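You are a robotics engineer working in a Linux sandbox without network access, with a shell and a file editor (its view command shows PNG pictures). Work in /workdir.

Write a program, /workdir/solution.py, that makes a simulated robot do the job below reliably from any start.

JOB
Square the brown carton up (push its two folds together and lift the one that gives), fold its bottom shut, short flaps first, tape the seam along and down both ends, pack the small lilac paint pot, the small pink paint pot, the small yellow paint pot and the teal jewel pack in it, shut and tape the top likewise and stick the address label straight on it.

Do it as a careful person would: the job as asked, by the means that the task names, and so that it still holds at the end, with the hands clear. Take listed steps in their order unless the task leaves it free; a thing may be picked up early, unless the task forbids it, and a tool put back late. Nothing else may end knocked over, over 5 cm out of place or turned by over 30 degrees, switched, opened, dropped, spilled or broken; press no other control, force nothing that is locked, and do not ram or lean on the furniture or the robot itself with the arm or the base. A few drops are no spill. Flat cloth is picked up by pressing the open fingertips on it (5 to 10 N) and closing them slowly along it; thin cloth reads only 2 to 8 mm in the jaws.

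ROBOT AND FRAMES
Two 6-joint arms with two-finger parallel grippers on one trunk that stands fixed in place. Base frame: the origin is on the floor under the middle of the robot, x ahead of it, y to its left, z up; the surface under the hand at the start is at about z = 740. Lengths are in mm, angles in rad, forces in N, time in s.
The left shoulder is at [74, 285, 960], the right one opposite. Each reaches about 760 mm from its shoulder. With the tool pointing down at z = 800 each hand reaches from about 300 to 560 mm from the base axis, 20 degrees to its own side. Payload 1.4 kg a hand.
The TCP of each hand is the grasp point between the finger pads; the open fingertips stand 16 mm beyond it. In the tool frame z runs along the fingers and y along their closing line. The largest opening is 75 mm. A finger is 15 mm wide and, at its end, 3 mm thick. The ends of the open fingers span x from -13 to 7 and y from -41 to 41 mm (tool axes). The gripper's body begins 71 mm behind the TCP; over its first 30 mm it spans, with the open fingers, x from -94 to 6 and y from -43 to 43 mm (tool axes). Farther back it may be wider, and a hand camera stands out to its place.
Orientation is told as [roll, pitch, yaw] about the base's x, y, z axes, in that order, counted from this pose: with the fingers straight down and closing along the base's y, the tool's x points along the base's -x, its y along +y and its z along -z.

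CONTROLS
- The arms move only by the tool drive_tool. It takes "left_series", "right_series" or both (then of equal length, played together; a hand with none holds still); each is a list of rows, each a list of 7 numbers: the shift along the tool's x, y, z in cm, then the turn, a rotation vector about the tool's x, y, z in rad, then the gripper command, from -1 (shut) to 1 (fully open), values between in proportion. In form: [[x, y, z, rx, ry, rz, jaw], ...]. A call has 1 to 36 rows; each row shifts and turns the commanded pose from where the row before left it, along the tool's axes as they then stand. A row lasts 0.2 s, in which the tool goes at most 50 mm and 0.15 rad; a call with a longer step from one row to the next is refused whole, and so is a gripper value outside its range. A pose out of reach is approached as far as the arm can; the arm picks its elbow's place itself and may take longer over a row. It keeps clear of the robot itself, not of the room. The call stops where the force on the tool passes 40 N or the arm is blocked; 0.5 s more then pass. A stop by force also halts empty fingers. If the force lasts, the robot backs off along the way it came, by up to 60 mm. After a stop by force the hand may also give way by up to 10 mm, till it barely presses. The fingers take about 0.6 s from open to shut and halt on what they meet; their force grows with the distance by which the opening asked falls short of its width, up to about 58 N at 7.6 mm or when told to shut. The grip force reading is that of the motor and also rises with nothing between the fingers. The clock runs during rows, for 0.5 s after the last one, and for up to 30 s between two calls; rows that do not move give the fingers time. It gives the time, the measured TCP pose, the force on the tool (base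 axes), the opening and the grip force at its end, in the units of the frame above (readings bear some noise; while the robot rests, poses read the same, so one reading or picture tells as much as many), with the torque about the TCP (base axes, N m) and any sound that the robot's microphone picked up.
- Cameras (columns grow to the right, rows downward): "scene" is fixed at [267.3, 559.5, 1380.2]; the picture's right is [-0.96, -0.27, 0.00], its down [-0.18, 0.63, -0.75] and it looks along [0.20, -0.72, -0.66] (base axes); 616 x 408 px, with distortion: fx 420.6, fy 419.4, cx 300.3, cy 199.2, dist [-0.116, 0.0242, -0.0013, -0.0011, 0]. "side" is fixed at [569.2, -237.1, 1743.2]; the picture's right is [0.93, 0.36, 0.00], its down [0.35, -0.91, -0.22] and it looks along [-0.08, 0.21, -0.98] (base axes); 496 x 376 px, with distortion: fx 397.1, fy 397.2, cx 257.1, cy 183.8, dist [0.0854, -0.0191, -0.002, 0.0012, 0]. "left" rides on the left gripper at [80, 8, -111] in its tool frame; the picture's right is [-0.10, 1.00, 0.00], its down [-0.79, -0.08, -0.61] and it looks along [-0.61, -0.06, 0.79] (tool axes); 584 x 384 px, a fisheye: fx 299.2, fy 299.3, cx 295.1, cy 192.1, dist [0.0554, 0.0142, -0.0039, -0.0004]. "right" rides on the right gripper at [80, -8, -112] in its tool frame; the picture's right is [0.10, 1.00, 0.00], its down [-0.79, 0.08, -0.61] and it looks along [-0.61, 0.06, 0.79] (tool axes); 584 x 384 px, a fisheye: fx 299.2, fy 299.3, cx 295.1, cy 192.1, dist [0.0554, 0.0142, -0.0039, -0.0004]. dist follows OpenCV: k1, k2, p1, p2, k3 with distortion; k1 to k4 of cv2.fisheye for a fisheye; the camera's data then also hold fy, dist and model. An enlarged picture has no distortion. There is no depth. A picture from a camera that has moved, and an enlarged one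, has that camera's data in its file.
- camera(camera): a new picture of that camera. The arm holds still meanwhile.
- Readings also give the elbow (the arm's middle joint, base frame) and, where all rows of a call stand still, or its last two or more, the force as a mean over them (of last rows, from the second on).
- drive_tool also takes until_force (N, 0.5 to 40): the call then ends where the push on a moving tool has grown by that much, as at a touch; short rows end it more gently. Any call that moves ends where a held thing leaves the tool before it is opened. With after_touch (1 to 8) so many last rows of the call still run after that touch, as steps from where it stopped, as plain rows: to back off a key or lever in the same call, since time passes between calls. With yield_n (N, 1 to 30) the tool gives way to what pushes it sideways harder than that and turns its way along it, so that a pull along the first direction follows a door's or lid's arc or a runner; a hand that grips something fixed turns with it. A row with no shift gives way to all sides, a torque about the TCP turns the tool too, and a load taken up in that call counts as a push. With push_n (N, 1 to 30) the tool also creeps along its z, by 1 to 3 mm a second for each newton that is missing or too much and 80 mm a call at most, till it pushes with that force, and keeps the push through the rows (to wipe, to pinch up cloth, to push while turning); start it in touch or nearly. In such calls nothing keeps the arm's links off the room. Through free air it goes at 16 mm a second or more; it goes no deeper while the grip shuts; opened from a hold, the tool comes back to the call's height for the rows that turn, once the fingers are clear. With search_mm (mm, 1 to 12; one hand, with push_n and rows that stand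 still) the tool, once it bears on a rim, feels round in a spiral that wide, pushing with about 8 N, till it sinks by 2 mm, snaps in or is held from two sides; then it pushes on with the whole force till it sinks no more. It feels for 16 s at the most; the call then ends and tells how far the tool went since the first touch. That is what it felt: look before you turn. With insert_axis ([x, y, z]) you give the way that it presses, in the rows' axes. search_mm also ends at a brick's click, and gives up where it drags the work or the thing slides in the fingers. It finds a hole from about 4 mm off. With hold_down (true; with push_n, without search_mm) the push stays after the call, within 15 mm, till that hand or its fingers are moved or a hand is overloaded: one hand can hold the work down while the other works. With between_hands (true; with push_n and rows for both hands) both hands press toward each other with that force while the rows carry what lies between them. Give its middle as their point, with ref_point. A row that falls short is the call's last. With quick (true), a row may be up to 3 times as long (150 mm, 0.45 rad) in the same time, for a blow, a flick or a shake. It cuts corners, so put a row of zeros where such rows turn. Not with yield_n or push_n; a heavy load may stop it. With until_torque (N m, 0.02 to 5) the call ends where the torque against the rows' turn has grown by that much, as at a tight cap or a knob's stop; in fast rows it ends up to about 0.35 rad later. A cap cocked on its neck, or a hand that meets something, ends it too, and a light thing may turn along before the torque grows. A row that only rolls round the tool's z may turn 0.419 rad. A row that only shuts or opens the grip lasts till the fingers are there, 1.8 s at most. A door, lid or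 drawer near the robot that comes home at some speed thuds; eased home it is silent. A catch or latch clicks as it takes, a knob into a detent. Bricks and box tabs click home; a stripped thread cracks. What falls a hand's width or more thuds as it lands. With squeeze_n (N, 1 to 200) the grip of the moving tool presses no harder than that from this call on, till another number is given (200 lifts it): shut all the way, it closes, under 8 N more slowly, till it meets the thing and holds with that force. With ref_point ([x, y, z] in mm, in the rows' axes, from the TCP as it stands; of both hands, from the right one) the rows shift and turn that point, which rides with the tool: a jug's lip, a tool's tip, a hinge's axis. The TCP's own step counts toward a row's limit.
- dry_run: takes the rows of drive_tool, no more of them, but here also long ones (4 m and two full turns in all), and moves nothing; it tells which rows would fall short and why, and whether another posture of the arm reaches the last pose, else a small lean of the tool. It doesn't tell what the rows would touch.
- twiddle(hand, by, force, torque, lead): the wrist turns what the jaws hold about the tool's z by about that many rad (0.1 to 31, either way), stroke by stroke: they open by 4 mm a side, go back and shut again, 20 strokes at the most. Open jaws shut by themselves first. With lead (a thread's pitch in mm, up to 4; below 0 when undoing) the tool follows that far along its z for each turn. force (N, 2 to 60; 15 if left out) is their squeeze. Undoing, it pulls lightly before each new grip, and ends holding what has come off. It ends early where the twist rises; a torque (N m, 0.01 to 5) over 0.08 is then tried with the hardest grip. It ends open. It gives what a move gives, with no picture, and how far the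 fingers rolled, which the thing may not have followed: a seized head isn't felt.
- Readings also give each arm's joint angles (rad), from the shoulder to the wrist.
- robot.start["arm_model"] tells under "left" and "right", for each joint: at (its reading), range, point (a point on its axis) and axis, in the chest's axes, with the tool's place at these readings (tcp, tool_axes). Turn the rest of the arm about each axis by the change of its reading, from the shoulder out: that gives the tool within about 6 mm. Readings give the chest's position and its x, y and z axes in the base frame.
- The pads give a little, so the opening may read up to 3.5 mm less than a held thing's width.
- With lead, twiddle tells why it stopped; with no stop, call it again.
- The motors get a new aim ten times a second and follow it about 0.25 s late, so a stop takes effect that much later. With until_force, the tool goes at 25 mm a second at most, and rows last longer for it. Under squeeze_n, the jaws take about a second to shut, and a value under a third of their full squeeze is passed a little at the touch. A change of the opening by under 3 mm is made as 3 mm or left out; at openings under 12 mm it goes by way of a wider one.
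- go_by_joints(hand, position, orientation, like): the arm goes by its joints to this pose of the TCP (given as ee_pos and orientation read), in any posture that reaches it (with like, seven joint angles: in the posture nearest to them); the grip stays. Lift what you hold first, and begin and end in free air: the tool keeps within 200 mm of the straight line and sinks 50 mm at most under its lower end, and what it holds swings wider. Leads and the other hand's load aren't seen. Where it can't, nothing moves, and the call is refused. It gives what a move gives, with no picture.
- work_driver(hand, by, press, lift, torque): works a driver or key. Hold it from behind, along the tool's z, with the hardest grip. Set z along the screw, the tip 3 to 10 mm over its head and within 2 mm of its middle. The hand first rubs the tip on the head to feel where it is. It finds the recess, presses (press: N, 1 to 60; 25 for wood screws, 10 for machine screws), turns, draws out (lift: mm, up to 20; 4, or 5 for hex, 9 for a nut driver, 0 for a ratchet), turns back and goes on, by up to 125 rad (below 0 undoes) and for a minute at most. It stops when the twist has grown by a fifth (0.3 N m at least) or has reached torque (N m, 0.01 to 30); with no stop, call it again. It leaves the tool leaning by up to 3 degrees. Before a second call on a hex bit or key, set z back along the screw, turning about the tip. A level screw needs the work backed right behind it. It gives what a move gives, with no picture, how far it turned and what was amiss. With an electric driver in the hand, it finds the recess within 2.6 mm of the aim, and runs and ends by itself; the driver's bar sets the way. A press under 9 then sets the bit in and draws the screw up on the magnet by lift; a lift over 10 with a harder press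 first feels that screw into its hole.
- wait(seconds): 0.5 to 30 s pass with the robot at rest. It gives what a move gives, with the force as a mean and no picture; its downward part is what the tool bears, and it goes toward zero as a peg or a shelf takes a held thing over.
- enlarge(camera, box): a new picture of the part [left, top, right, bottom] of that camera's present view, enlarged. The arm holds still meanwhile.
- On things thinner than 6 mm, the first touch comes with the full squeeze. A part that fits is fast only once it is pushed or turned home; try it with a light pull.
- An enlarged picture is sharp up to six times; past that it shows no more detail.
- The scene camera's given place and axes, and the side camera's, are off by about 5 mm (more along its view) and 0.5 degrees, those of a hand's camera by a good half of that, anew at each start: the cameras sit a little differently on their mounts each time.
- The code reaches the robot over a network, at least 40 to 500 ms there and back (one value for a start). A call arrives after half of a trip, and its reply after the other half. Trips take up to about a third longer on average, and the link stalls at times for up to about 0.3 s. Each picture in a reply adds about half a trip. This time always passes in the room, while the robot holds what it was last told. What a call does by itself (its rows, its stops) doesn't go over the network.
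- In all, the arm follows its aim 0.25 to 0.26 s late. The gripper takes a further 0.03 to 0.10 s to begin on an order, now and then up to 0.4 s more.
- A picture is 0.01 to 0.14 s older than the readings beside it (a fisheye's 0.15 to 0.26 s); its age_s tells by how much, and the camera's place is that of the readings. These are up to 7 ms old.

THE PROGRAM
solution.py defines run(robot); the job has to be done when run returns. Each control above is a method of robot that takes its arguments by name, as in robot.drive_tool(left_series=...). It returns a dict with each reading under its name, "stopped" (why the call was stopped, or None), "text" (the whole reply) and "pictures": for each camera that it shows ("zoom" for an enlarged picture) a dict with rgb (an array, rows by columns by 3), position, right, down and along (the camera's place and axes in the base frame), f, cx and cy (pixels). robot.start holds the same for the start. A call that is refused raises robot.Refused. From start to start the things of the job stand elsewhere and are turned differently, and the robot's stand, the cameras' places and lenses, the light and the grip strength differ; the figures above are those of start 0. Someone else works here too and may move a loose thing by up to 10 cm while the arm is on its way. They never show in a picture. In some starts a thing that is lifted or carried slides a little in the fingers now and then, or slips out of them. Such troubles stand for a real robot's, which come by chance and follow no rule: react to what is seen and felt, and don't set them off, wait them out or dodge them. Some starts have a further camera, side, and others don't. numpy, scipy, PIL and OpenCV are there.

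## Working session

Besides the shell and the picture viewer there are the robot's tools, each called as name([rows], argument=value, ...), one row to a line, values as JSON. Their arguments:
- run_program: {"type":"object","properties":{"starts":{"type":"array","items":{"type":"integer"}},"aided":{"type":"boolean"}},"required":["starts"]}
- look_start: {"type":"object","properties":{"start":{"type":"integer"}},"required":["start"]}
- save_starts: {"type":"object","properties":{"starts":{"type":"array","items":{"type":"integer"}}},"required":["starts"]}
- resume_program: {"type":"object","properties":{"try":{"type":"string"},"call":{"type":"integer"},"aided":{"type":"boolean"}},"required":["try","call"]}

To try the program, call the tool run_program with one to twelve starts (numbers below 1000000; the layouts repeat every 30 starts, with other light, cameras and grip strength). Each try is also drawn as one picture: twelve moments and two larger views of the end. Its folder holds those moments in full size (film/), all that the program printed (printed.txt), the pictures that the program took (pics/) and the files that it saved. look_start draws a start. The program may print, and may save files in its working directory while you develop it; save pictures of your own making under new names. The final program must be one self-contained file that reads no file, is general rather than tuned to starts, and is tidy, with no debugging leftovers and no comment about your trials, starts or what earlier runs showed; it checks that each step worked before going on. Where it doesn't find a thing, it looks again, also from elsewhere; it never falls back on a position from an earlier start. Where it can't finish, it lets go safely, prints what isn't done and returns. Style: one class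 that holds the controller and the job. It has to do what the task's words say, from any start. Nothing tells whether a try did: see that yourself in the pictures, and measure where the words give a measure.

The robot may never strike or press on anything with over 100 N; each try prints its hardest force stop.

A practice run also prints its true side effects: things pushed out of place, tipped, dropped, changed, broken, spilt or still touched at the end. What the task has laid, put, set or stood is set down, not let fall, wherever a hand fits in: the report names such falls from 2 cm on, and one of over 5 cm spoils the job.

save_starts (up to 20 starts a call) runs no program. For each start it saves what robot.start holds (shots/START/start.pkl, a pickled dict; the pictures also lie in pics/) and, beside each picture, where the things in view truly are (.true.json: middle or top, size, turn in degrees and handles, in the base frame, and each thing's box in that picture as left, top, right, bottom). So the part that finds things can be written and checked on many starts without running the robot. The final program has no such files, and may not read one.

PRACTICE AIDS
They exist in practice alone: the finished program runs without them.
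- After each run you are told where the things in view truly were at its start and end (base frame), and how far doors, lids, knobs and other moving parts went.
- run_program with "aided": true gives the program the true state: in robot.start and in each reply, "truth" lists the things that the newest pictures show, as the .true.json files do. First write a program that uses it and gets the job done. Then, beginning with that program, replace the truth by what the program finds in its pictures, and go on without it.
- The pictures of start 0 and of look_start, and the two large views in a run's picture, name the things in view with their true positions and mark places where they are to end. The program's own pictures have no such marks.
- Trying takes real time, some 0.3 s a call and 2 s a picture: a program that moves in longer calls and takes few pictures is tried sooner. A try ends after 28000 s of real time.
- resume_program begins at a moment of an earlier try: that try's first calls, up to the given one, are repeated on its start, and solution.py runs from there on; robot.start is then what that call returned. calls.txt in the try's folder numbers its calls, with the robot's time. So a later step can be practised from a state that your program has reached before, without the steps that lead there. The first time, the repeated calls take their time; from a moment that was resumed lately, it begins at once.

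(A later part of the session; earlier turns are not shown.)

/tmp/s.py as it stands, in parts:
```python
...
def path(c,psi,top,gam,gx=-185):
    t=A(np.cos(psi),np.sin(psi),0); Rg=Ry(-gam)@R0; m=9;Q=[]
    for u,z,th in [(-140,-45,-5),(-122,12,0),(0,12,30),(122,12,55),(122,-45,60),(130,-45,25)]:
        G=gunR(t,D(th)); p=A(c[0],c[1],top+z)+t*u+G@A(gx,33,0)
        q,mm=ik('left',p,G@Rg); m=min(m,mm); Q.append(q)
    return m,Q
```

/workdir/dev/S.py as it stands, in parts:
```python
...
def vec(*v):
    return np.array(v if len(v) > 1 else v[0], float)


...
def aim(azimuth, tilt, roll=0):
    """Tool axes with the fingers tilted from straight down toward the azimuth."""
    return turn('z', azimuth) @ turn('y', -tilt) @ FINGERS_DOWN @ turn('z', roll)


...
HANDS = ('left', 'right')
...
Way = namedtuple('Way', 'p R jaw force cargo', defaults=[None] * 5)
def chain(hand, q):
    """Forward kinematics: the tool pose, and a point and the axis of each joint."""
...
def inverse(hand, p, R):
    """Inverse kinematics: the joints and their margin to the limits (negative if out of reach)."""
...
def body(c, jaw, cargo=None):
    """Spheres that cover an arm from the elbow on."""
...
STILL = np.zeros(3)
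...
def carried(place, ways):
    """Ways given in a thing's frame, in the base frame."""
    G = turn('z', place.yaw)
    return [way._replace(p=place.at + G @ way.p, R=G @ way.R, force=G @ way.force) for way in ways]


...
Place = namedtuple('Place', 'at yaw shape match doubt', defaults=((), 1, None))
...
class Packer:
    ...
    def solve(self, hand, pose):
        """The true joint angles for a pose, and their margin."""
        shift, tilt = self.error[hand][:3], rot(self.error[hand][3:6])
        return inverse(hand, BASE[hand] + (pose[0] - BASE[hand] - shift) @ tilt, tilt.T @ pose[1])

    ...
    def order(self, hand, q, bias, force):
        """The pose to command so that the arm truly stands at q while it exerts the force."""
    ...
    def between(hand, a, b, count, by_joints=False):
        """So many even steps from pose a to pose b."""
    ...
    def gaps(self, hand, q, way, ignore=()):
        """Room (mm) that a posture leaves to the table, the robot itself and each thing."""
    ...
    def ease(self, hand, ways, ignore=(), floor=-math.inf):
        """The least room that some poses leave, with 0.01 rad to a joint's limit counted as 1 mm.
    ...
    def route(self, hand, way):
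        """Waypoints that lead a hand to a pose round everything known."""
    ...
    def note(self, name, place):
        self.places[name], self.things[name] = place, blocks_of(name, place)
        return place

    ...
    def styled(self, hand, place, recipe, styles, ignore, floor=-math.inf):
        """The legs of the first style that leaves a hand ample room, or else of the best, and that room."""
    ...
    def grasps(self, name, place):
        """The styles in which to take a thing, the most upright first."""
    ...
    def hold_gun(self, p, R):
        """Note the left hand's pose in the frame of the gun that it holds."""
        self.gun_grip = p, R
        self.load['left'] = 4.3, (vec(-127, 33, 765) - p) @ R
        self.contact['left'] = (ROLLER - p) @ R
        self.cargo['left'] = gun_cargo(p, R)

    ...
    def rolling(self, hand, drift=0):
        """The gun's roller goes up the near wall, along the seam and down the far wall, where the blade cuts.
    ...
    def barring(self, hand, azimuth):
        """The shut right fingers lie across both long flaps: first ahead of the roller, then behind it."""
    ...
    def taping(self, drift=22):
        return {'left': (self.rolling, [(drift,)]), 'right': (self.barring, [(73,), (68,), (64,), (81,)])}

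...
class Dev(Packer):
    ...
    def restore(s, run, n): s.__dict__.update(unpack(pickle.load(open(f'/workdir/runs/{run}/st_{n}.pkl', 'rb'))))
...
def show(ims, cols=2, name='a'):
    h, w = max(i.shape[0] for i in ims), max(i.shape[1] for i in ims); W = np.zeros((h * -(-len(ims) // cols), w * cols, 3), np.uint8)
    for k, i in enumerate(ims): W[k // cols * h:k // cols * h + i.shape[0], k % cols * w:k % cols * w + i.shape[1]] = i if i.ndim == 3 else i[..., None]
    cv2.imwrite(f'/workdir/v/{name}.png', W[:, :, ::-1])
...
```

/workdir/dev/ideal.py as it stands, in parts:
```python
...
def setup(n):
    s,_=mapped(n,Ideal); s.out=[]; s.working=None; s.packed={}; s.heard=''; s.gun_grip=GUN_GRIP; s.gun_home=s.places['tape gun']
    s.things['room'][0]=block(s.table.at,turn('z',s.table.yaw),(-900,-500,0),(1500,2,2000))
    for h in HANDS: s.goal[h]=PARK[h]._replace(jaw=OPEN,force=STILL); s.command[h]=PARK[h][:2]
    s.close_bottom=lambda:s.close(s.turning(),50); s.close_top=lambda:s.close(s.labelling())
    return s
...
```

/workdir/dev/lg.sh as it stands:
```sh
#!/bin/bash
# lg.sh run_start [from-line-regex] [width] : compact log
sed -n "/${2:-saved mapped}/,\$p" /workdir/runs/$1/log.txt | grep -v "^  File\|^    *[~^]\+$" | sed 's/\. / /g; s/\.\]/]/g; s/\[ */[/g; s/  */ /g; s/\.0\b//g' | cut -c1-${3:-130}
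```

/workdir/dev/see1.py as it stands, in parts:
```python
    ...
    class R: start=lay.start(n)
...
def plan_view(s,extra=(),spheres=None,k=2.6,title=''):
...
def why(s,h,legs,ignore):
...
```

```bash
cd /workdir; dev/lg.sh 077_start5 "saved flip" 330 | tail -32; echo; dev/lg.sh 077_start7 "saved longs2" 330 | tail -32
```

```text
#460 leg 2 l err [3 0 3] F [-8 8 4] w0 r err [1 -3 -4] F [7 -4 -0] w0 
#461 T: bb=90 fb=90 lb=92 rb=92 ([431, 28, 748], 30) 90
#462 leg 3 l err [-4 -6 -0] F [-5 8 2] w0 r err [2 -1 -2] F [-1 -3 -1] w0 
#463 T: bb=90 fb=90 lb=91 rb=92 ([350, -52, 749], 55) 89
#464 leg 4 l err [-2 3 -4] F [3 -2 -3] w0 r err [1 0 1] F [-6 2 0] w0 
#465 T: bb=90 fb=90 lb=91 rb=92 ([349, -51, 748], 54) 90
#469 saw carton (356 -42 53°) [843 87 0 3 1 -3] m0.68 err [6.8 9.5] -0.7°
#469 T: bb=90 fb=90 lb=91 rb=92 ([349, -51, 748], 54) 90
#469 t960 >> choose_station carton (380 -40 50°) 0 110
 station (356 -42 53°) 14
#469 t960 >> put_in jewel pack
#469 t960 >>> take jewel pack
#474 saw jewel pack (260 -400 -4°) m0.81 err [3.7 -0.1] 0.3°
#478 saw jewel pack (261 -400 -4°) m0.80 err [4.8 0.1] -0.2°
#479 leg 1 r err [-10 2 -0] F [0 1 4] w63 
#482 note: 'stopped in row 4 (right hand): the force on the tool passed its limit at 43 N (the readings are from after the stop); the commanded pose is now the measured one' stopped in row 4 (right hand): the force on the tool passed its limit at 43 N (the readings are from after the stop); the commanded pose is now the measured
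#482 leg 2 r err [0 0 0] F [2 1 7] w63 stopped in row 4 (right hand): the force on the tool passed its limit at 43 N (the readings are from after the stop); the commanded pose is now the measured one
#485 leg 0 r err [2 -0 -2] F [-1 -1 -2] w64 
#489 saw jewel pack (260 -408 -1°) m0.81 err [3.7 0.3] 0.4°
#493 saw jewel pack (262 -408 -1°) m0.77 err [5.9 0.4] 0.2°
#494 leg 1 r err [-11 3 -2] F [1 1 3] w63 
#497 leg 2 r err [-11 -9 10] F [-0 -2 5] w63 
#501 leg 0 r err [4 5 -4] F [-0 -1 -2] w64 
#502 note: None right hand out of reach, approached as far as the arm can: row 6 (row 6: the arm would meet the robot's body; short by 7 mm and 0.105 rad)
#504 note: None right hand out of reach, approached as far as the arm can: row 1 (row 1: the arm would meet the robot's body; short by 7 mm and 0.087 rad)
#506 note: None right hand out of reach, approached as far as the arm can: row 1 (row 1: the arm would meet the robot's body; short by 7 mm and 0.07 rad)
 try: r = f(s, *a, **k)
 self.watch('right', self.middle(name), 230)
 return self.travel(hold=4, **{hand: ways[-1]})
 raise Trouble(f'the {hand} arm is held up on its way')
<run_path>.Trouble: the right arm is held up on its way


== saved longs2 at call 673 t 1097
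#673 t1097 > tape
#673 t1097 >> choose_station carton (400 4 28°) 0 70
 station (431 -12 26°) 7
#673 t1097 >> fetch_gun
#673 t1097 >>> choose_station tape gun (408 465 70°) 0 70
 station (417 420 71°) 14
#673 t1097 >>> grasp_gun
#678 saw tape gun (419 415 69°) m0.74 err [-8.6 2.9] 0.4°
#679 leg 1 l err [-11 -0 -4] F [0 -0 2] w55 
#680 T: fb=90 rb=89 bt=49 ft=50 lt=91 rt=94 None 90
#683 leg 2 l err [-7 0 -5] F [-1 -2 2] w55 
#684 T: fb=90 rb=89 bt=49 ft=50 lt=91 rt=94 None 90
#687 t1117 >> tape_seam
#691 grip [-198 34.3 759.1] turned [0.1 3.2 -0.7] centre err [-4.5 0.7 1.7]
#693 note: None right hand out of reach, approached as far as the arm can: row 16 (row 16: the arm would meet the other arm; short by 16 mm and 0.052 rad)
#695 note: None right hand out of reach, approached as far as the arm can: row 1 (row 1: the arm would meet the other arm; short by 17 mm and 0.07 rad)
#697 note: None right hand out of reach, approached as far as the arm can: row 1 (row 1: the arm would meet the other arm; short by 16 mm and 0.07 rad)
 try: r = f(s, *a, **k)
 plan, place = self.approach('carton', self.taping(0)), self.places['carton']
 self.travel(hold=4, **{h: legs[0][0] for h, legs in plan.items()})
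 raise Trouble(f'the {hand} arm is held up on its way')
<run_path>.Trouble: the right arm is held up on its way
```

```bash
cd /workdir; cat src/j_tape.py
```

```text
    # ------------------------------------------------------------ the tape gun
    # It lies with its handle toward the robot, but tapes only when held with the hand turned half round.
    # So it is first swung round on the table, to a rest where the hand can take it either way.

    @staticmethod
    def gripping(hand, azimuth, tilt):
        way = Way(HANDLE + vec(min(tilt, 0) * 1.5, 0, 0), aim(azimuth, tilt), 55, STILL)
        return [shifted(way, 75 * UP)], [shifted(way, 35 * UP)], [way]

    def hold_gun(self, p, R):
        """Note the left hand's pose in the frame of the gun that it holds."""
        self.gun_grip = p, R
        self.load['left'] = 4.3, (vec(-127, 33, 765) - p) @ R
        self.contact['left'] = (ROLLER - p) @ R
        self.cargo['left'] = gun_cargo(p, R)

    def holds_gun(self):
        """Whether the left hand still has it; if not, the hand makes way and the gun is looked for."""
        if 18 < self.width('left') < 27:
            return True
        self.drop_gun(self.gun_under_hand())
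        self.inspect('tape gun', ['left'])
        return False

    def gun_under_hand(self):
        (p, R), (grip, axes) = self.pose('left'), self.gun_grip
        yaw = bearing(R @ axes[0])
        return Place((p - turn('z', yaw) @ grip) * (1, 1, 0), yaw)

    def drop_gun(self, place):
        self.load['left'], self.cargo['left'], self.contact['left'] = None, None, 10 * UP
        self.gun_grip = GUN_GRIP
        self.move(left=Way(force=STILL), hold=1)
        self.grip('left', 55)
        self.note('tape gun', place)
        self.move(left=shifted(self.goal['left'], 75 * UP), step=15)

    def grasp_gun(self, recipe, styles):
        """Take the gun by its handle and lift it a little; False if it does not come."""
        plan = self.approach('tape gun', {'left': (recipe, styles)})
        self.follow(plan, 1, step=15)
        self.settle('left')
        self.follow(plan, 2, step=6)
        self.settle('left', tries=1)
        self.grip('left', 0, squeeze_n=200)
        place, (p, R) = self.forget('tape gun'), self.pose('left')
        G, planned = turn('z', place.yaw), plan['left'][2][0]
        self.hold_gun(((p - place.at) @ G) * (1, 0, 1) + HANDLE * (0, 1, 0), G.T @ planned.R)
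        if 18 < self.width('left') < 27:
            self.move(left=shifted(self.goal['left'], 22 * UP), step=6, hold=2)
        return self.holds_gun()

    def lay_gun(self, place):
        way = carried(place, [Way(*self.gun_grip, 0, STILL)])[0]
        if norm(self.goal['left'].p - way.p) > 30:
            self.travel(left=shifted(way, 60 * UP))
        if self.holds_gun():
            self.move(left=[shifted(way, 22 * UP), shifted(way, 4 * UP)], step=8)
            self.settle('left', tries=1)
            self.goal['left'] = way
            self.drop_gun(place)

    def swing_gun(self, station):
        def carrying(hand, *style):
            legs = self.gripping(hand, *style)
            return (*legs, towed(legs[2][0], self.places['tape gun'], station))

        start = self.places['tape gun']
        if self.grasp_gun(carrying, [(0, tilt) for tilt in GUN_TILTS]):
            way = Way(self.gun_grip[0] + 22 * UP, self.gun_grip[1], 0, STILL)
            ways = carried(start, towed(way, start, station))
            for part in (ways[1:3], ways[3:]):
                self.move(left=part, step=14, swing=.07)
                if not self.holds_gun():
                    return
            self.lay_gun(station)
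            self.locate('tape gun', ['left'])

    def fetch_gun(self):
        """Take the gun with the hand turned half round."""
        either = [{'left': (self.gripping, styles)} for styles in ([(180, 6)], [(0, tilt) for tilt in GUN_TILTS])]
        feet = vec([(-230, 33, 0), (-105, 90, 0), (-105, 20, 0), (-45, 20, 0)])
        yaw = 70 + self.table.yaw / 3
        ideal = Place(vec(310, 290 + self.table.yaw, 0) - turn('z', yaw) @ HANDLE * (1, 1, 0), yaw)
        for _ in range(4):
            self.position('tape gun', self.swing_gun, ideal, range(-24, 17, 8), either, feet)
            self.gun_rest = self.places['tape gun']
            if self.grasp_gun(self.gripping, [(180, 6)]):
                return
        raise Trouble('the tape gun does not come up')

    def return_gun(self):
        """Put the gun back as it lay at first."""
        for _ in range(4):
            now = self.inspect('tape gun', ['left'])
            if norm(now.at - self.gun_home.at) < 20 and abs(now.yaw - self.gun_home.yaw) < 8:
                return
            self.swing_gun(self.gun_home)
        raise Trouble('the tape gun is not back in its place')

    def feel_gun(self):
        """Measure how the gun sits in the hand."""
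        (p, R), (grip, axes) = self.pose('left'), self.gun_grip
        views = [view._replace(at=grip + axes @ R.T @ (view.at - p), R=axes @ R.T @ view.R)
                 for view in map(self.look, ('left', *self.fixed))]
        place = max((fit(views, held_gun, Place(STILL, 0, (pitch, 0)), (3, .5, 3, 3), 8) for pitch in (0, -8, 8, 16, 24)),
                    key=lambda place: place.match)
        if place.match > .3:
            swung = turn('z', place.yaw) @ turn('y', place.shape[0])
            origin = place.at + turn('z', place.yaw) @ (HANDLE + place.shape[1] * UP) - swung @ HANDLE
            self.hold_gun((grip - origin) @ swung, swung.T @ axes)

    # ------------------------------------------------------------ taping

    def rolling(self, hand, drift=0):
        """The gun's roller goes up the near wall, along the seam and down the far wall, where the blade cuts.

        The drift allows for the carton's moving to the right while its flaps are pressed down.
        """
        top, (grip, axes) = self.places['carton'].shape[0] + 1.7, self.gun_grip
        cargo = gun_cargo(grip, axes)

        def roller(x, z, tilt, ahead=0, down=0):
            G = turn('y', tilt) @ vec([0, -1, 0], [0, 0, 1], [-1, 0, 0])
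            return Way(vec(x, -drift, top + z) + G @ (grip - ROLLER), G @ axes, 0, vec(ahead, 0, -down), cargo)

        return ([roller(-160, 75, 0)], [roller(-150, 21, 0), roller(-140, -57, 0)], [roller(-126, -57, 0, 4)],
                [roller(-126, -24, 0, 4)], [roller(-126, -5, 0, 1.5), roller(-125, 14, 3, .5), roller(-106, 16, 8, .5)],
                [roller(-100, 12, 10, .5, 4), roller(-70, 12, 10, .5, 10), roller(-50, 12, 10, .5, 12)],
                [roller(92, 12, 10, .5, 12)],
                [roller(102, 12, 42, .5, 4), roller(118, 12, 44, .5, 1.5), roller(134, 4, 46), roller(134, -20, 52)],
                [roller(125, -24, 54, -2), roller(125, -75, 58, -3.5)],
                [roller(x, -75, tilt, -3.5) for x, tilt in ((125, 45), (127, 35), (132, 25))],
                [roller(137, -72, 30), roller(160, -55, 35), roller(150, 41, 25)])

    def barring(self, hand, azimuth):
        """The shut right fingers lie across both long flaps: first ahead of the roller, then behind it."""
        top = self.places['carton'].shape[0] + 1.7

        def bar(x, angle, force=0, lift=0, back=0):
            R = aim(azimuth, np.interp(angle, (45, 90), (78, 86)))
            across = np.interp(angle, (45, 90), (37, 25)) / math.sin(deg(azimuth)) - back
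            point = vec(x, 0, top + FLAP * math.cos(deg(angle)) + lift) + across * heading(azimuth)
            return Way(point - R @ vec(7, 0, 16), R, 0, -force * UP)

        def leave(x):
            return [bar(x, 90), bar(x, 90, lift=20), bar(x, 90, lift=45, back=90)]

        return ([bar(48, 45, lift=55)], [bar(48, 45, lift=18)], [bar(48, a, np.interp(a, (45, 90), (3, 18))) for a in (45, 58, 68, 78, 90)],
                leave(48), [bar(-45, 90, lift=45, back=90), bar(-45, 90, lift=22), bar(-45, 90, 15)], leave(-45))

    def taping(self, drift=22):
        return {'left': (self.rolling, [(drift,)]), 'right': (self.barring, [(73,), (68,), (64,), (81,)])}

    def roller_lag(self):
        """By how much the roller falls short of its goal, in the carton's axes."""
        (p, R), goal = self.pose('left'), self.goal['left']
        return (goal.p - p + (goal.R - R) @ self.contact['left']) @ turn('z', self.places['carton'].yaw)

    def start_tape(self, legs):
        """Press the tape's end on the near wall and roll it up over the edge; False if it does not take."""
        for press in (1, 1.5, 2):
            self.move(left=legs[1][press > 1:], step=18)
            self.settle('left')
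            self.heard = ''
            for way, hold in zip(legs[2] + legs[3], (4, 1)):
                self.move(left=way._replace(force=way.force * (press, press, 1)), step=5, hold=hold)
            if 'rip' in self.heard:
                break
            self.move(left=shifted(legs[1][1], 27 * UP))
        else:
            return False
        self.round_edge(legs[4], 1)
        return True

    def round_edge(self, ways, sense):
        """Take the roller up (1) or down (-1) round an edge of the carton, and see that it gets there."""
        self.move(left=ways, step=6, hold=2)
        for _ in range(6):
            if self.roller_lag()[2] * sense < 7:
                return
            push = sense * UP - min(sense, 0) * .7 * heading(self.places['carton'].yaw)
            self.move(left=Way(force=self.goal['left'].force + .8 * push), hold=2)
        raise Trouble('the roller does not get round the edge')

    def tape_seam(self):
        """One run of the gun; False if the tape did not take on the near wall."""
        self.travel(hold=4, left=carried(self.places['carton'], self.rolling('left')[0])[0])
        if not self.holds_gun():
            return False
        self.feel_gun()
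        plan, place = self.approach('carton', self.taping(0)), self.places['carton']
        gun, bar = (functools.partial(self.follow, hands=[h]) for h in HANDS)
        bar(plan, 1, step=15)
        self.settle('right', tries=1)
        bar(plan, 2, step=7, hold=4)
        self.note('carton', place._replace(shape=(place.shape[0], 90, 90, 90, 90, 90)))
        now = self.track(self.pictures_of(self.middle('carton')), 'carton')
        if now:
            plan = self.moved_along(plan, place, self.note('carton', now))
        if not self.start_tape(plan['left']):
            gun(plan, 0)
            bar(plan, 3, step=15)
            self.expect(90, 47)
            return False
        gun(plan, 5, step=5)
        bar(plan, 3, step=15)
        gun(plan, 6, step=8)
        bar(plan, 4, step=12, hold=1)
        self.round_edge(plan['left'][7], -1)
        gun(plan, 8, step=5, hold=1)
        for press in (1, 1.4, 2):
            self.move(left=[way._replace(force=way.force * press) for way in plan['left'][9]], step=5, hold=2)
            if 'snap' in self.heard:
                break
        else:
            raise Trouble('the tape is not cut')
        gun(plan, 10, step=10)
        bar(plan, 5, step=15)
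        return True

    def tape(self):
        for _ in range(4):
            if self.cargo['left'] is None:
                self.set_up(28, range(-12, 19, 6), [self.taping()])
                self.fetch_gun()
            if self.tape_seam():
                self.stand_by('right')
                self.lay_gun(self.gun_rest)
                if min(self.inspect('carton').shape[2::2]) > 75:
                    return
                raise Trouble('the taped flaps have come up again')
        raise Trouble('the tape does not take')

    def close(self, later, sweep=0):
        """Fold and tape the end that is up, at a place that also suits the task that follows."""
        for _ in range(2):
            self.fold_shorts()
            if self.fold_longs([self.taping(), later], sweep):
                return self.tape()
        raise Trouble('the long flaps do not fold')
```

```bash
cd /workdir/v; sed -n '/^def why/,/^$/p;/^def plan_view/,/^$/p' ../dev/*.py | head -40; cat > t4.py <<'E'
import sys; sys.path.insert(0,'../dev')
from ideal import *
s=setup(7); s.restore('077_start7',673); print(s.places['carton'].at,s.places['carton'].yaw, np.degrees(s.error['left'][6:12]),np.degrees(s.error['right'][6:12]),s.error['left'][:3],s.error['right'][:3])
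s.hold_gun(vec(-198,34.3,759.1),aim(180,3))
car=s.places['carton']
def gap(a,b,cmd):
    cs=[]
    for h,w in (('left',a),('right',b)):
        q=s.solve(h,w)[0]
        if cmd: q=inverse(h,*s.order(h,q,0,w.force))[0]
        cs.append(body(chain(h,q),21 if h=='left' else 0))
    D=spatial.distance.cdist(cs[0][:,:3],cs[1][:,:3])-cs[0][:,3:]-cs[1][:,3]; i,j=np.unravel_index(D.argmin(),D.shape)
    return '%.0f(%d,%d)'%(D.min(),i-len(cs[0]),j-len(cs[1]))
L=[carried(car,l) for l in s.rolling('left',0)]
for az in (64,68,73,81):
    B=[carried(car,l) for l in s.barring('right',az)]
    print(az,'ease %.0f'%s.ease('right',sum(B,[]),('carton','table',*HANDS)),[(k,m,gap(L[k][-1],B[m][-1],0),gap(L[k][-1],B[m][-1],1)) for k,m in ((0,0),(0,2),(1,2),(3,2),(4,2),(5,2),(5,3),(6,3),(6,4),(9,4))])
E
OMP_NUM_THREADS=1 python3 t4.py; cat ../x/probe2.py | head -40
```

```text
def plan_view(s,extra=(),spheres=None,k=2.6,title=''):
    "top view, robot at the bottom"
    W,H=int(1300/k),int(900/k); im=np.full((H,W,3),255,np.uint8); P=lambda p:(int((680-p[1])/k),int((900-p[0])/k))
    G=turn('z',s.table.yaw); cv2.fillPoly(im,[np.int32([P(s.table.at+G@vec(x,y,0)) for x,y in((0,0),(900,0),(900,s.table.shape[0]),(0,s.table.shape[0]))])],(215,235,215))
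    def box(b,c): cv2.polylines(im,[np.int32([P(b.centre+b.R@(b.half*(x,y,0))) for x,y in((1,1),(1,-1),(-1,-1),(-1,1))])],True,c,1)
    C={'blank':(160,90,20),'carton':(160,90,20),'tape gun':(255,0,0),'lilac pot':(150,90,255),'pink pot':(255,60,200),'yellow pot':(200,170,0),'jewel pack':(0,170,170)}
    if spheres is not None:
        for q in spheres[spheres[:,2]-spheres[:,3]<820]: cv2.circle(im,P(q),max(1,int(q[3]/k)),(170,170,255),-1)
    for n,bs in s.things.items():
        for b in bs[:1] if n=='card' else bs: box(b,C.get(n,(0,0,0)))
    box(CHEST,(120,120,120))
    for b in extra: box(b,(0,0,255))
    for h in HANDS: cv2.circle(im,P(BASE[h]),int(50/k),(0,0,0),1)
    cv2.drawMarker(im,P(WORK),(0,0,0),0,8); cv2.putText(im,str(title),(4,14),0,.5,(0,0,0)); return im
def why(s,h,legs,ignore):
def why(s,h,legs,ignore):
    "worst item of each leg"
    "worst item of each leg"
    names=['table','chest','shoulder']+([] if HANDS[h=='left'] in ignore else ['arm'])+[n for n,bs in s.things.items() if n not in ignore for b in bs]; o=[]
    names=['table','chest','shoulder']+([] if HANDS[h=='left'] in ignore else ['arm'])+[n for n,bs in s.things.items() if n not in ignore for b in bs]; o=[]
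    for leg in legs:
    for leg in legs:
        w=[]
        w=[]
        for k,way in enumerate(leg):
        for k,way in enumerate(leg):
            q,m=s.solve(h,way); g=s.gaps(h,q,way,ignore); j=int(np.argmin(np.minimum(q-Q_MIN,Q_MAX-q)))
            q,m=s.solve(h,way); g=s.gaps(h,q,way,ignore); j=int(np.argmin(np.minimum(q-Q_MIN,Q_MAX-q)))
            w+=[(g.min(),f'{names[g.argmin()][:4]}@{k}'),(100*m,f'j{j}@{k}' if abs(min((q-Q_MIN).min(),(Q_MAX-q).min())-m)<1e-6 else f'reach@{k}')]
            w+=[(g.min(),f'{names[g.argmin()][:4]}@{k}'),(100*m,f'j{j}@{k}' if abs(min((q-Q_MIN).min(),(Q_MAX-q).min())-m)<1e-6 else f'reach@{k}')]
        o.append('%.0f:%s'%min(w))
        o.append('%.0f:%s'%min(w))
    return ' '.join(o)
    return ' '.join(o)
from see1 import *
from see1 import *
def tr(T,name):
def tr(T,name):
    if name=='tape gun':
    if name=='tape gun':
[430.8 -12.    0. ] 26.47500013922957 [-0.8 -0.5  0.3  4.1 -2.4  0.3] [-0.1  0.5 -0.1  0.1 -1.6  2.8] [12.3  4.8 -0.7] [-4.2 -2.5  2.9]
64 ease 7 [(0, 0, '43(-82,-8)', '51(-72,-9)'), (0, 2, '52(-72,-11)', '92(-72,-11)'), (1, 2, '64(-82,-7)', '48(-72,-10)'), (3, 2, '58(-82,-8)', '64(-72,-10)'), (4, 2, '65(-72,-8)', '88(-72,-11)'), (5, 2, '94(-72,-7)', '94(-72,-7)'), (5, 3, '104(-96,-43)', '84(-96,-43)'), (6, 3, '123(-72,-50)', '103(-72,-51)'), (6, 4, '149(-72,-39)', '167(-72,-39)'), (9, 4, '162(-13,-58)', '190(-13,-50)')]
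68 ease 4 [(0, 0, '46(-82,-8)', '53(-72,-9)'), (0, 2, '54(-72,-11)', '95(-72,-11)'), (1, 2, '69(-82,-7)', '50(-72,-10)'), (3, 2, '61(-82,-8)', '65(-72,-10)'), (4, 2, '67(-72,-8)', '89(-72,-11)'), (5, 2, '93(-72,-7)', '93(-72,-7)'), (5, 3, '110(-96,-43)', '92(-96,-43)'), (6, 3, '123(-72,-50)', '102(-72,-51)'), (6, 4, '147(-72,-39)', '161(-72,-39)'), (9, 4, '164(-13,-58)', '187(-13,-50)')]
73 ease -137 [(0, 0, '49(-58,-9)', '55(-72,-10)'), (0, 2, '56(-72,-11)', '99(-72,-11)'), (1, 2, '74(-82,-8)', '52(-72,-10)'), (3, 2, '65(-82,-8)', '66(-72,-10)'), (4, 2, '68(-72,-8)', '91(-72,-11)'), (5, 2, '90(-72,-7)', '90(-72,-7)'), (5, 3, '119(-96,-43)', '101(-96,-43)'), (6, 3, '122(-72,-50)', '102(-72,-51)'), (6, 4, '143(-72,-39)', '154(-72,-39)'), (9, 4, '166(-13,-58)', '183(-13,-49)')]
81 ease -196 [(0, 0, '49(-58,-10)', '65(-72,-11)'), (0, 2, '59(-72,-11)', '112(-96,-11)'), (1, 2, '89(-82,-9)', '56(-72,-11)'), (3, 2, '73(-82,-9)', '67(-72,-10)'), (4, 2, '67(-72,-9)', '93(-72,-11)'), (5, 2, '79(-72,-7)', '80(-72,-7)'), (5, 3, '118(-96,-73)', '146(-72,-9)'), (6, 3, '124(-72,-50)', '118(-72,-50)'), (6, 4, '138(-72,-39)', '153(-72,-39)'), (9, 4, '168(-72,-39)', '175(-13,-39)')]
def rows_for(s,h,poses):
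    p,R=s.command[h]; out=[]
    for q,Q in poses:
        out.append(np.r_[(q-p)@R/10,rot_vector(R.T@Q),np.clip(2*s.goal[h].jaw/OPEN-1,-1,1)].tolist()); p,R=q,Q
    return out
def run(robot):
    s=Dev(robot); s.begin(); s.verbose=False
    s.swing_to(left=Way(vec(400,250,900),aim(0,20),0),hold=2)
    a=s.reading('left')[0]; p,R=s.command['left']
    go=[(p+vec(-25,0,-12)*k,R) for k in range(1,8)]
    r=s.call('drive_tool',left_series=rows_for(s,'left',go+go[-2::-1]+[(p,R)]*3)); log('same call',a,s.reading('left')[0])
    s.call('go_by_joints',hand='left',position=list(a),orientation=s.reply['left_orientation']); s.command['left']=p,R=s.reading('left'); a=p
    go=[(p+vec(-25,0,-12)*k,R) for k in range(1,8)]
    r=s.call('drive_tool',left_series=rows_for(s,'left',go)); log('in',go[-1][0],s.reading('left')[0]); s.command['left']=go[-1]
    r=s.call('drive_tool',left_series=rows_for(s,'left',go[-2::-1]+[(p,R)]*3)); log('next call',a,s.reading('left')[0])
    s.call('go_by_joints',hand='left',position=list(a),orientation=s.reply['left_orientation']); s.adopt('left')
    rng=np.random.default_rng(0); out=[]
    def trial(h,start,end,R,kind):
        if inverse(h,start,R)[1]<.1: return
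        poses=s.between(h,s.command[h],(start,R),6,True)+[(start+(end-start)*k/28,R) for k in range(1,29)]
        try: t=s.call('dry_run',**{h+'_series':rows_for(s,h,poses)})['text']
        except Exception as e: t=repr(e)
        out.append((kind,h,poses,t,s.command[HANDS[h=='left']]))
    for i in range(130):
        y,z=rng.uniform(0,420),rng.uniform(770,1050)
        trial('left',vec(430,y,z),vec(150,y,z),lean(rng.uniform(-70,50),rng.uniform(-45,45),rng.uniform(0,70)),'body')
    for az,tilt in((60,20),(94,84),(30,50)):
        s.swing_to(left=Way(vec(300,330,1000),aim(0,20),0)); s.swing_to(right=Way(vec(410,0,930),aim(az,tilt),0))
        for i in range(30):
            e=vec(410,0,930)+rng.uniform(-60,60,3)
            trial('left',e+heading(rng.uniform(70,130))*280,e,lean(rng.uniform(-90,10),rng.uniform(-30,30),rng.uniform(0,85)),'arm')
    keep('probe',out)
```

```bash
cd /workdir/v; cat >> t4.py <<'E'
s.goal['left']=L[0][0]; print(s.goal['right'].p)
legs,v=s.styled('right',car,*s.taping(0)['right'],('carton','table',*HANDS)); way=legs[0][0]; s.things.pop('tape gun')
r=s.route('right',way); print(len(r),[w.p for w in r])
prev=s.goal['right']
for w in r:
    for p in s.between('right',prev,w,8,True):
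        ww=Way(*p,0,STILL); print(p[0].round(),gap(L[0][0],ww,0),gap(L[0][0],ww,1), s.gaps('right',s.solve('right',ww)[0],ww)[3].round())
    prev=w
E
OMP_NUM_THREADS=1 python3 t4.py | tail -n +6; ls ../runs/077_start7 ../runs/077_start7/film | grep -v pkl | tr '\n' ' '
```

```text
[ 302.7 -120.7 1030.1]
1 [array([473.5,  36.4, 963.6])]
[ 331.  -86. 1019.] 22(-96,-20) 6(-96,-2) 2.0
[ 358.  -55. 1010.] 44(-83,-2) 12(-58,-5) 1.0
[ 385.  -28. 1002.] 53(-80,-5) 10(-96,-5) 8.0
[409.  -6. 995.] 46(-82,-6) 15(-96,-6) 13.0
[430.  12. 988.] 38(-82,-6) 22(-72,-7) 21.0
[448.  25. 981.] 37(-82,-7) 32(-72,-8) 28.0
[463.  33. 973.] 39(-82,-7) 43(-72,-8) 34.0
[474.  36. 964.] 43(-82,-8) 51(-72,-9) 40.0
../runs/077_start7: calls.txt film film.png log.txt pics printed.txt solution.py views  ../runs/077_start7/film: 00_0s.png 01_453s.png 02_692s.png 03_870s.png 04_966s.png 05_992s.png 06_1017s.png 07_1037s.png 08_1077s.png 09_1089s.png 10_1108s.png 11_1137s.png 
```

```bash
cd /workdir/v; ../dev/lg.sh 077_start5 "saved mapped" 200 | grep -v "T:" | head -34; cat > t5.py <<'E'
import sys; sys.path.insert(0,'../dev')
from ideal import *
s=setup(5); s.restore('077_start5',450); s.note('carton',s.places['carton']._replace(at=vec(356,-42,0),yaw=53))
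print({n:(p.at.round(),round(p.yaw)) for n,p in s.places.items()}, np.degrees(s.error['right'][6:12]),s.error['right'][:3])
pl=Place(vec(261,-400,0),-4); s.note('jewel pack',pl)
st=s.grasps('jewel pack',pl); legs,v=s.styled('right',pl,s.grasping,st,('jewel pack','table',*HANDS)); print(v,why(s,'right',legs,('jewel pack','table',*HANDS)),legs[2][0].R.round(2))
show([plan_view(s,k=1.6)],1)
E
OMP_NUM_THREADS=1 python3 t5.py
```

```text
== saved mapped at call 30 t 59.8
#30 t60 > choose_station blank (400 30 95°) 0 70
 station (425 30 95°) 14
#30 t60 > relocate yellow pot 0
#30 t60 >> take yellow pot 0
#35 saw yellow pot (342 -267 -2°) m0.97 err [3.2 2 ] 
#40 saw yellow pot (342 -268 -2°) m0.98 err [3 1.2] 
#41 leg 1 r err [-6 -2 -0] F [0 1 1] w64 
#44 leg 2 r err [-4 -0 1] F [1 0 2] w64 
#47 leg 3 r err [-2 -1 -1] F [0 0 -3] w43 
#47 t114 >> convey yellow pot
#50 leg 1 r err [-5 -1 -0] F [0 0 1] w43 
#52 leg 2 r err [-1 -0 -1] F [0 -1 2] w43 
#54 leg 3 r err [2 -1 -1] F [0 -1 -2] w58 
#54 t126 > relocate pink pot 0
#54 t126 >> take pink pot 0
#59 saw pink pot (472 -241 -2°) m0.89 err [3.7 3 ] 
#64 saw pink pot (471 -241 -2°) m0.85 err [2.6 2.9] 
#65 leg 1 r err [-5 0 -0] F [-1 1 1] w63 
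#68 leg 2 r err [-4 -1 -1] F [0 -0 2] w63 
#71 leg 3 r err [-2 -0 -4] F [-1 -0 -4] w45 
#71 t153 >> convey pink pot
#74 leg 1 r err [-8 1 -2] F [-0 -0 1] w45 
#76 leg 2 r err [5 -2 7] F [-0 1 6] w45 
#78 leg 3 r err [2 -2 1] F [-2 -0 -3] w58 
#78 t166 > slide_blank (425 30 95°)
#84 saw blank (499 51 82°) [2] m0.86 err [2 5.1] -0.1°
#85 leg 1 l err [-6 -2 -4] F [0 -1 2] w0 r err [-4 -2 -1] F [0 0 2] w0 
#86 leg 2 l err [-7 -1 1] F [-1 0 7] w0 r err [-5 -2 4] F [-3 -2 11] w0 
#87 leg 3 l err [-0 1 0] F [4 0 5] w0 r err [3 0 5] F [6 2 5] w0 
#88 leg 4 l err [1 -0 -5] F [-1 1 -3] w0 r err [2 0 -2] F [-1 0 -2] w0 
#88 t190 >> inspect blank
#94 saw blank (431 35 95°) [2] m0.95 err [1.8 3.1] 0°
#94 t195 > choose_station blank (400 30 95°) 0 110
{'label': (array([ 558., -294.,    0.]), 7), 'lilac pot': (array([ 524., -408.,    0.]), 1), 'pink pot': (array([ 426., -423.,    0.]), -29), 'yellow pot': (array([ 359., -340.,    0.]), -16), 'jewel pack': (array([ 258., -400.,    0.]), -4), 'card': (array([677.,  72.,   0.]), 3), 'carton': (array([356., -42.,   0.]), 53), 'tape gun': (array([409., 464.,   0.]), 69)} [-0.5  0.7 -0.1 -2.  -2.6 -0.7] [-3.9 -2.6  0.5]
10.945353541687323 16:room@0 18:room@0 11:yell@0 18:room@0 [[-0.9 -0.4 -0.2]
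 [-0.5  0.9  0.1]
 [ 0.1  0.2 -1. ]]
```

View /workdir/v/a.png

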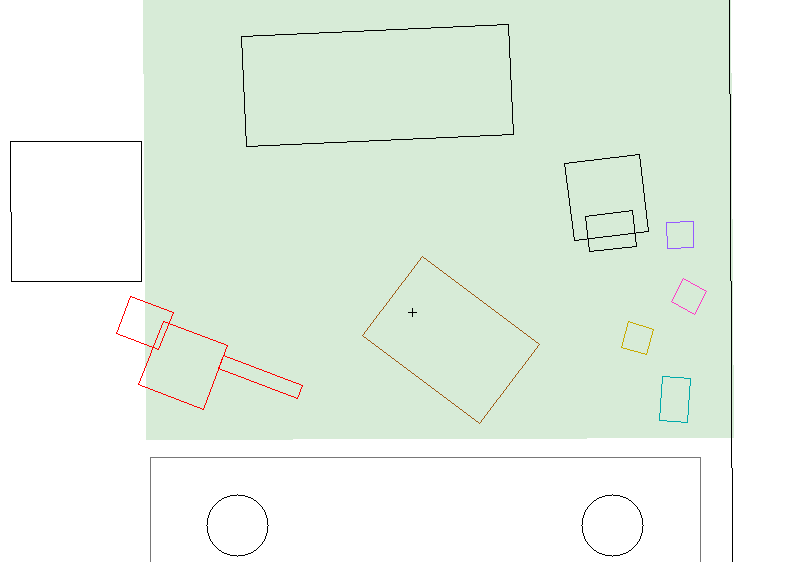

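```bash
cd /workdir; grep -n "spheres(\|SLOTS\|self.packed" src/*.py dev/*.py | cut -c1-150; cat src/h_erect.py src/l_label.py
```

```text
src/b_see.py:260:SLOTS = dict(zip(GOODS, ((-23, 36), (-23, -36), (26, 36), (36, -36))))
src/c_motion.py:13:        self.places, self.things, self.packed, self.heard = {}, {}, {}, ''
src/c_motion.py:169:    def spheres(self, hand, c, way):
src/c_motion.py:175:        own = self.spheres(hand, c, way)
src/c_motion.py:180:            theirs = self.spheres(other, chain(other, self.solve(other, self.goal[other])[0]), Way())
src/f_plan.py:26:                passed += [self.spheres(h, chain(h, self.solve(h, way)[0]), way) for way in sum(legs, [])]
src/i_fold.py:13:        ways, away = towed(way, now, end, .4 + .2 * len(self.packed)), turn('z', end.yaw - now.yaw) @ out
src/k_pack.py:45:        way = Way(vec(*SLOTS[name], FLOOR + 3 - ((cargo[:, :3] - foot) @ R[2]).min()) - R @ foot, R, 0, STILL, cargo)
src/k_pack.py:59:            R = lean(azimuth, sideways * np.sign(SLOTS[name][1]), tilt)
src/k_pack.py:91:            self.places[name] = Place(carton.at + turn('z', carton.yaw) @ vec(*SLOTS[name], FLOOR - TABLE), carton.yaw)
src/k_pack.py:92:            self.packed[name] = fit([self.look('right')], KINDS[name].model, self.forget(name), (8, 10), 16)
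dev/S.py:603:SLOTS = dict(zip(GOODS, ((-23, 36), (-23, -36), (26, 36), (36, -36))))
dev/S.py:657:        self.places, self.things, self.packed, self.heard = {}, {}, {}, ''
dev/S.py:813:    def spheres(self, hand, c, way):
dev/S.py:819:        own = self.spheres(hand, c, way)
dev/S.py:824:            theirs = self.spheres(other, chain(other, self.solve(other, self.goal[other])[0]), Way())
dev/S.py:1233:                passed += [self.spheres(h, chain(h, self.solve(h, way)[0]), way) for way in sum(legs, [])]
dev/S.py:1626:        ways, away = towed(way, now, end, .4 + .2 * len(self.packed)), turn('z', end.yaw - now.yaw) @ out
dev/S.py:2029:        way = Way(vec(*SLOTS[name], FLOOR + 3 - ((cargo[:, :3] - foot) @ R[2]).min()) - R @ foot, R, 0, STILL, cargo)
dev/S.py:2043:            R = lean(azimuth, sideways * np.sign(SLOTS[name][1]), tilt)
dev/S.py:2075:            self.places[name] = Place(carton.at + turn('z', carton.yaw) @ vec(*SLOTS[name], FLOOR - TABLE), carton.yaw)
dev/S.py:2076:            self.packed[name] = fit([self.look('right')], KINDS[name].model, self.forget(name), (8, 10), 16)
    # ------------------------------------------------------------ from the flat blank to a standing carton

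    def slide_blank(self, station):
        """Press a fingertip of each hand on the blank and draw it to its place."""
        def sliding(hand, x, azimuth, tilt):
            way = touch((x, 15, 750), aim(azimuth, tilt), -UP)
            ways = towed(way._replace(force=-4 * UP), self.places['blank'], station, 2.5)
            return ([shifted(way, 60 * UP)], [shifted(way, 14 * UP)], [way._replace(force=-4 * UP)], ways,
                    [shifted(ways[-1], 10 * UP, force=STILL), shifted(ways[-1], 60 * UP, force=STILL)])

        place, task = self.places['blank'], {}
        for h, xs in zip(HANDS, ((60, 20), (-190, -150))):
            ahead = bearing((place.at + station.at) / 2 - BASE[h]) - (place.yaw + station.yaw) / 2 + 15 * SIDE[h]
            task[h] = sliding, [(x, ahead + d, tilt) for tilt in (15, 30, 45, 58) for x in xs for d in (0, -25, 25)]
        plan = self.approach('blank', task)
        self.follow(plan, 1, hold=1)
        self.follow(plan, 2, step=6, hold=1)
        self.follow(plan, 3, step=10, swing=.05, hold=1)
        self.follow(plan, 4, step=15)
        self.note('blank', station)
        self.inspect('blank')

    @staticmethod
    def far_fold(opening):
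        """The fold that rises as the blank opens, and the push toward the other fold that keeps it rising."""
        fold = vec(SLACK - LENGTH / 2, 0, TABLE + BOARD) + WIDTH * heading(180 - opening)[[0, 2, 1]]
        return fold, unit(vec(SLACK + LENGTH / 2, 0, TABLE) - fold) * np.interp(opening, (8, 15, 25, 35, 50, 108), (22, 18, 13, 9, 6.5, 5))

    def stopping(self, openings, azimuth, tilt):
        """The left fingertip, leaning away on the table, stops the lower layer at the near fold."""
        def stop(opening, push):
            R = lean(azimuth, -np.interp(opening, (50, 108), (32, 50)), tilt)
            return touch((SLACK + LENGTH / 2 + 5, 0, TABLE + 1.5), R, -UP, (-push, 0, -2 - .07 * push))

        way, last = (stop(a, 0)._replace(force=STILL) for a in (2, openings[-1]))
        return ([shifted(way, vec(8, 0, 60))], [shifted(way, vec(1, 0, 14))], [stop(2, 0), stop(2, 0), stop(2, 4)],
                [stop(a, self.far_fold(a)[1][0]) for a in openings],
                [last, shifted(last, vec(12, 0, 20)), shifted(last, vec(50, 0, 65))])

    def breaking(self, hand, azimuth, tilt):
        """The shut right fingers overhang the far fold, lift it and push till the layers part."""
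        def wedge(opening, push):
            R = lean(azimuth, -6 - .1 * opening, tilt)
            return Way(self.far_fold(opening)[0] + BOARD * UP - R @ vec(1.5, 5.5, 4), R, 0, vec(push))

        rising = (9, 10, 15, 25, 35, 50, 65)
        if hand == 'left':
            legs = self.stopping((2, *rising), azimuth, tilt)
            first = legs[3][0]
            legs[3][:2] = [first._replace(force=first.force * share) for share in (.4, self.effort)]
            return legs
        way = wedge(2, STILL)
        return ([shifted(way, vec(-22, 0, 60))], [shifted(way, vec(-20, 0, 14))],
                [shifted(way, vec(-18, 0, 1)), wedge(2, (1, 0, -1)), wedge(2, (5, 0, -1))],
                [wedge(9, self.far_fold(9)[1] * .4)] + [wedge(a, self.far_fold(a)[1] * (self.effort if a == 9 else 1)) for a in rising],
                [wedge(48, (2, 0, -1)), wedge(36, STILL), shifted(wedge(30, STILL), vec(-20, 0, 15)), shifted(wedge(30, STILL), vec(-30, 0, 60))])

    def squaring(self, hand, azimuth, tilt):
        """The open right fingers straddle the far fold and take it over, beyond square."""
        R, now = lean(azimuth, 22, tilt), self.places['blank'].shape[0]

        def cradle(opening, force=STILL):
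            fold = self.far_fold(opening)[0] + BOARD * UP
            return touch(fold + vec(-BOARD + 19 / math.tan(deg(max(opening, 90))), 0, -19) + 25 * R[:, 1], R, -UP, force, 50)

        now = now if now > 12 else 25
        openings = np.linspace(now + 6, 108, 7)
        if hand == 'left':
            return self.stopping(openings, azimuth, tilt)
        way, square = cradle(now), cradle(90)
        return ([shifted(way, vec(-24, 0, 60))], [shifted(way, vec(-22, 0, 20))],
                [shifted(way, vec(-20, 0, 3)), cradle(now, (1, 0, -1)), cradle(now, (4, 0, -1))],
                [cradle(a, self.far_fold(a)[1] - 2 * UP) for a in openings], [cradle(108, (1, 0, -11))] * 3,
                [cradle(a, (1.5, 0, -push)) for a, push in ((118, 10), (126, 9), (131, 8))],
                [cradle(a, (0, 0, -2)) for a in (122, 108, 95)] + [shifted(square, vec(x, 0, z)) for x, z in ((-10, 6), (-45, 12), (-75, 50))])

    def open_blank(self, task, expected):
        """Push the blank's folds together; returns the angle at which it stays."""
        plan = self.approach('blank', task)
        self.follow(plan, 1, step=15)
        self.settle(*HANDS)
        self.follow(plan, 2, step=5, hold=1)
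        self.follow(plan, 3, step=6)
        self.follow(plan, 4, step=12)
        if len(plan['right']) > 5:
            self.note('blank', self.places['blank']._replace(shape=(108,)))
            self.stand_by('left')
            self.follow(plan, 5, ['right'], step=6)
            for _ in range(2):
                self.call('wait', seconds=30)
            self.follow(plan, 6, ['right'], step=8)
        self.note('blank', self.places['blank']._replace(shape=(expected,)))
        return self.inspect('blank').shape[0]

    def tipping(self, hand, azimuth, tilt):
        """Pinched near its bottom flaps and lifted, the tube swings down onto its top flaps."""
        side, opening = SIDE[hand], max(self.places['blank'].shape[0], 80)
        R, inward = lean(azimuth, -42 * side, tilt), vec(-side, 0, 0)

        def pinch(y, z, gap=0, force=5):
            return touch((side * (113.5 + gap) - 25 / math.tan(deg(opening)), y, z), R, inward, force * inward)

        rising = (37, 800), (37, 840), (37, 880), (37, 900), (15, 903), (-10, 904), (-35, 901)
        return ([pinch(37, 860, 55, 0)], [pinch(37, 772, 22, 0), pinch(37, 768, 12, 0)], [pinch(37, 768)],
                [pinch(*point) for point in rising], [pinch(-35, 901, 0, 0), pinch(-35, 905, 45, 0)])

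    def tip_up(self, task):
        plan = self.approach('blank', task)
        self.follow(plan, 1, step=15)
        self.settle(*HANDS)
        self.follow(plan, 2, step=4, hold=2)
        self.follow(plan, 3, step=9, hold=2)
        self.follow(plan, 4, step=12)
        lying = self.forget('blank')
        self.note('carton', Place(lying.at + turn('z', lying.yaw) @ vec(-2, -85, 0), lying.yaw,
                                  (RIM['bottom'], 180 - lying.shape[0], 0, 0, 0, 0)))
        self.inspect('carton')

    def erect(self):
        """Square the blank up and stand it on its top flaps."""
        stops = [(-90 + d, tilt) for tilt in (5, 20, 30) for d in (0, -20, 20)]
        breaking = {'left': (self.breaking, stops), 'right': (self.breaking, [(-90, tilt) for tilt in (12, 22, 32, 42)])}
        squaring = {'left': (self.squaring, stops), 'right': (self.squaring, [(-90, tilt) for tilt in (15, 25, 35, 45, 5)])}
        tipping = {h: (self.tipping, [(-90 + d, tilt) for tilt in (20, 30, 40, 5) for d in (0, -15, 15)]) for h in HANDS}
        ideal = Place(vec(*WORK, 0) + vec(0, 10 + 2 * self.table.yaw, 0), 95 + self.table.yaw / 2)
        feet = np.c_[np.vstack([lattice((-95, 95), (-105, 105)), [(-170, 0)]]), np.zeros(5)]
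        self.effort = 1.1
        for step in (self.gather, None):
            self.position('blank', self.slide_blank, ideal, range(-24, 25, 8), [breaking, squaring, tipping], feet)
            if step:
                step()
        for _ in range(7):
            opening = self.places['blank'].shape[0]
            if opening > 76:
                return self.tip_up(tipping)
            if self.open_blank(*((breaking, 25) if opening < 13 else (squaring, 85))) < 13:
                self.effort = min(self.effort + .15, 1.4)
        raise Trouble('the carton does not square up')
    # ------------------------------------------------------------ the label

    @staticmethod
    def peeling(hand, azimuth, tilt):
        """The fingers, one over the other, take the end that stands off the feeder and draw the label up."""
        def tips(x, z, jaw):
            return tip_at(vec(x - 41, 0, 815 + z), aim(azimuth, tilt, -90), jaw=jaw)

        return ([tips(-36, 12, 30)], [tips(-26, 0, 30)], [tips(0, 0, 30)],
                [tips(x, z, 0) for x, z in ((3, 20), (8, 45), (14, 75), (14, 125))])

    def sticking(self, hand, azimuth, tilt):
        """The label's free end touches the top first; a left fingertip wipes it down toward the right fingers."""
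        def held(x, z, jaw=0):
            return tip_at(vec(x, -32, RIM['top'] + 1.7 + z), aim(azimuth, tilt, -90), jaw=jaw)

        def wiper(x, z=0, force=0):
            return tip_at(vec(x, -32, RIM['top'] + 3.7 + z), aim(azimuth, tilt), -force * UP)

        if hand == 'left':
            return [wiper(40, 150)], [wiper(40, 40), wiper(40, 8), wiper(40, 0, 6), wiper(10, 0, 6)]
        return ([held(-10, 125)], [held(-10, 72), held(-22, 52), held(-33, 28), held(-40, 6)],
                [held(-40, 12, 14)] * 4 + [held(-75, 16, 14), held(-120, 50, 14)])

    def labelling(self, azimuth=0):
        return {'left': (self.sticking, [(swing, tilt) for swing in (-90, -115, -135, -70) for tilt in (65, 50, 35)]),
                'right': (self.sticking, [(azimuth, 55)])}

    def peel(self):
        """Take the label off its feeder; returns the hand's azimuth, counted from the label's length."""
        task = {'right': (self.peeling, [(azimuth, tilt) for azimuth in (0, -12, 12, -24, 24, -36, 36) for tilt in (65, 55, 75, 48)])}
        self.clear_for('label', task)
        for _ in range(3):
            plan, place = self.approach('label', task), self.places['label']
            self.follow(plan, 1, step=8)
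            self.settle('right')
            self.follow(plan, 2, step=6)
            self.settle('right')
            self.grip('right', 0, squeeze_n=200)
            azimuth = wrap(bearing(self.pose('right')[1][:, 2]) - place.yaw)
            self.follow(plan, 3, step=5, hold=4)
            if fit([self.look(name) for name in self.fixed], KINDS['label'].model, place, (1, 1)).match < .3:
                self.cargo['right'] = np.vstack([beads(4, (x, 0, 16), (x, y, z)) for x in (-38, 38) for y, z in ((0, 115), (-80, 75))])
                return azimuth
        raise Trouble('the label does not come off its feeder')

    def stick_label(self):
        self.set_up(25, range(-24, 25, 6), [self.labelling()])
        task = self.labelling(self.peel())
        plan = self.approach('carton', {'right': task['right']})
        self.settle('right')
        self.follow(plan, 1, ['right'], step=5, hold=1)
        self.cargo['right'] = None
        plan['left'] = self.styled('left', self.places['carton'], *task['left'], ['carton'])[0]
        self.travel(left=plan['left'][0][0])
        self.follow(plan, 1, ['left'], step=7, hold=1)
        self.follow(plan, 2, ['right'], step=5)
        wiped = shifted(self.goal['left'], -55 * heading(self.places['carton'].yaw))
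        self.move(left=wiped, step=6, hold=2)
        self.move(left=[shifted(wiped, lift * UP, force=STILL) for lift in (0, 60)], step=12)
        carton = self.inspect('carton')
        wanted = Place(carton.at + turn('z', carton.yaw) @ vec(0, -32, RIM['top'] + 2 - 815.5), carton.yaw)
        stuck = fit(self.pictures_of(self.middle('carton')), KINDS['label'].model, wanted, (12, 6))
        if stuck.match < .3 or abs(stuck.yaw - carton.yaw) > 10:
            raise Trouble('the label does not lie straight on the carton')
```

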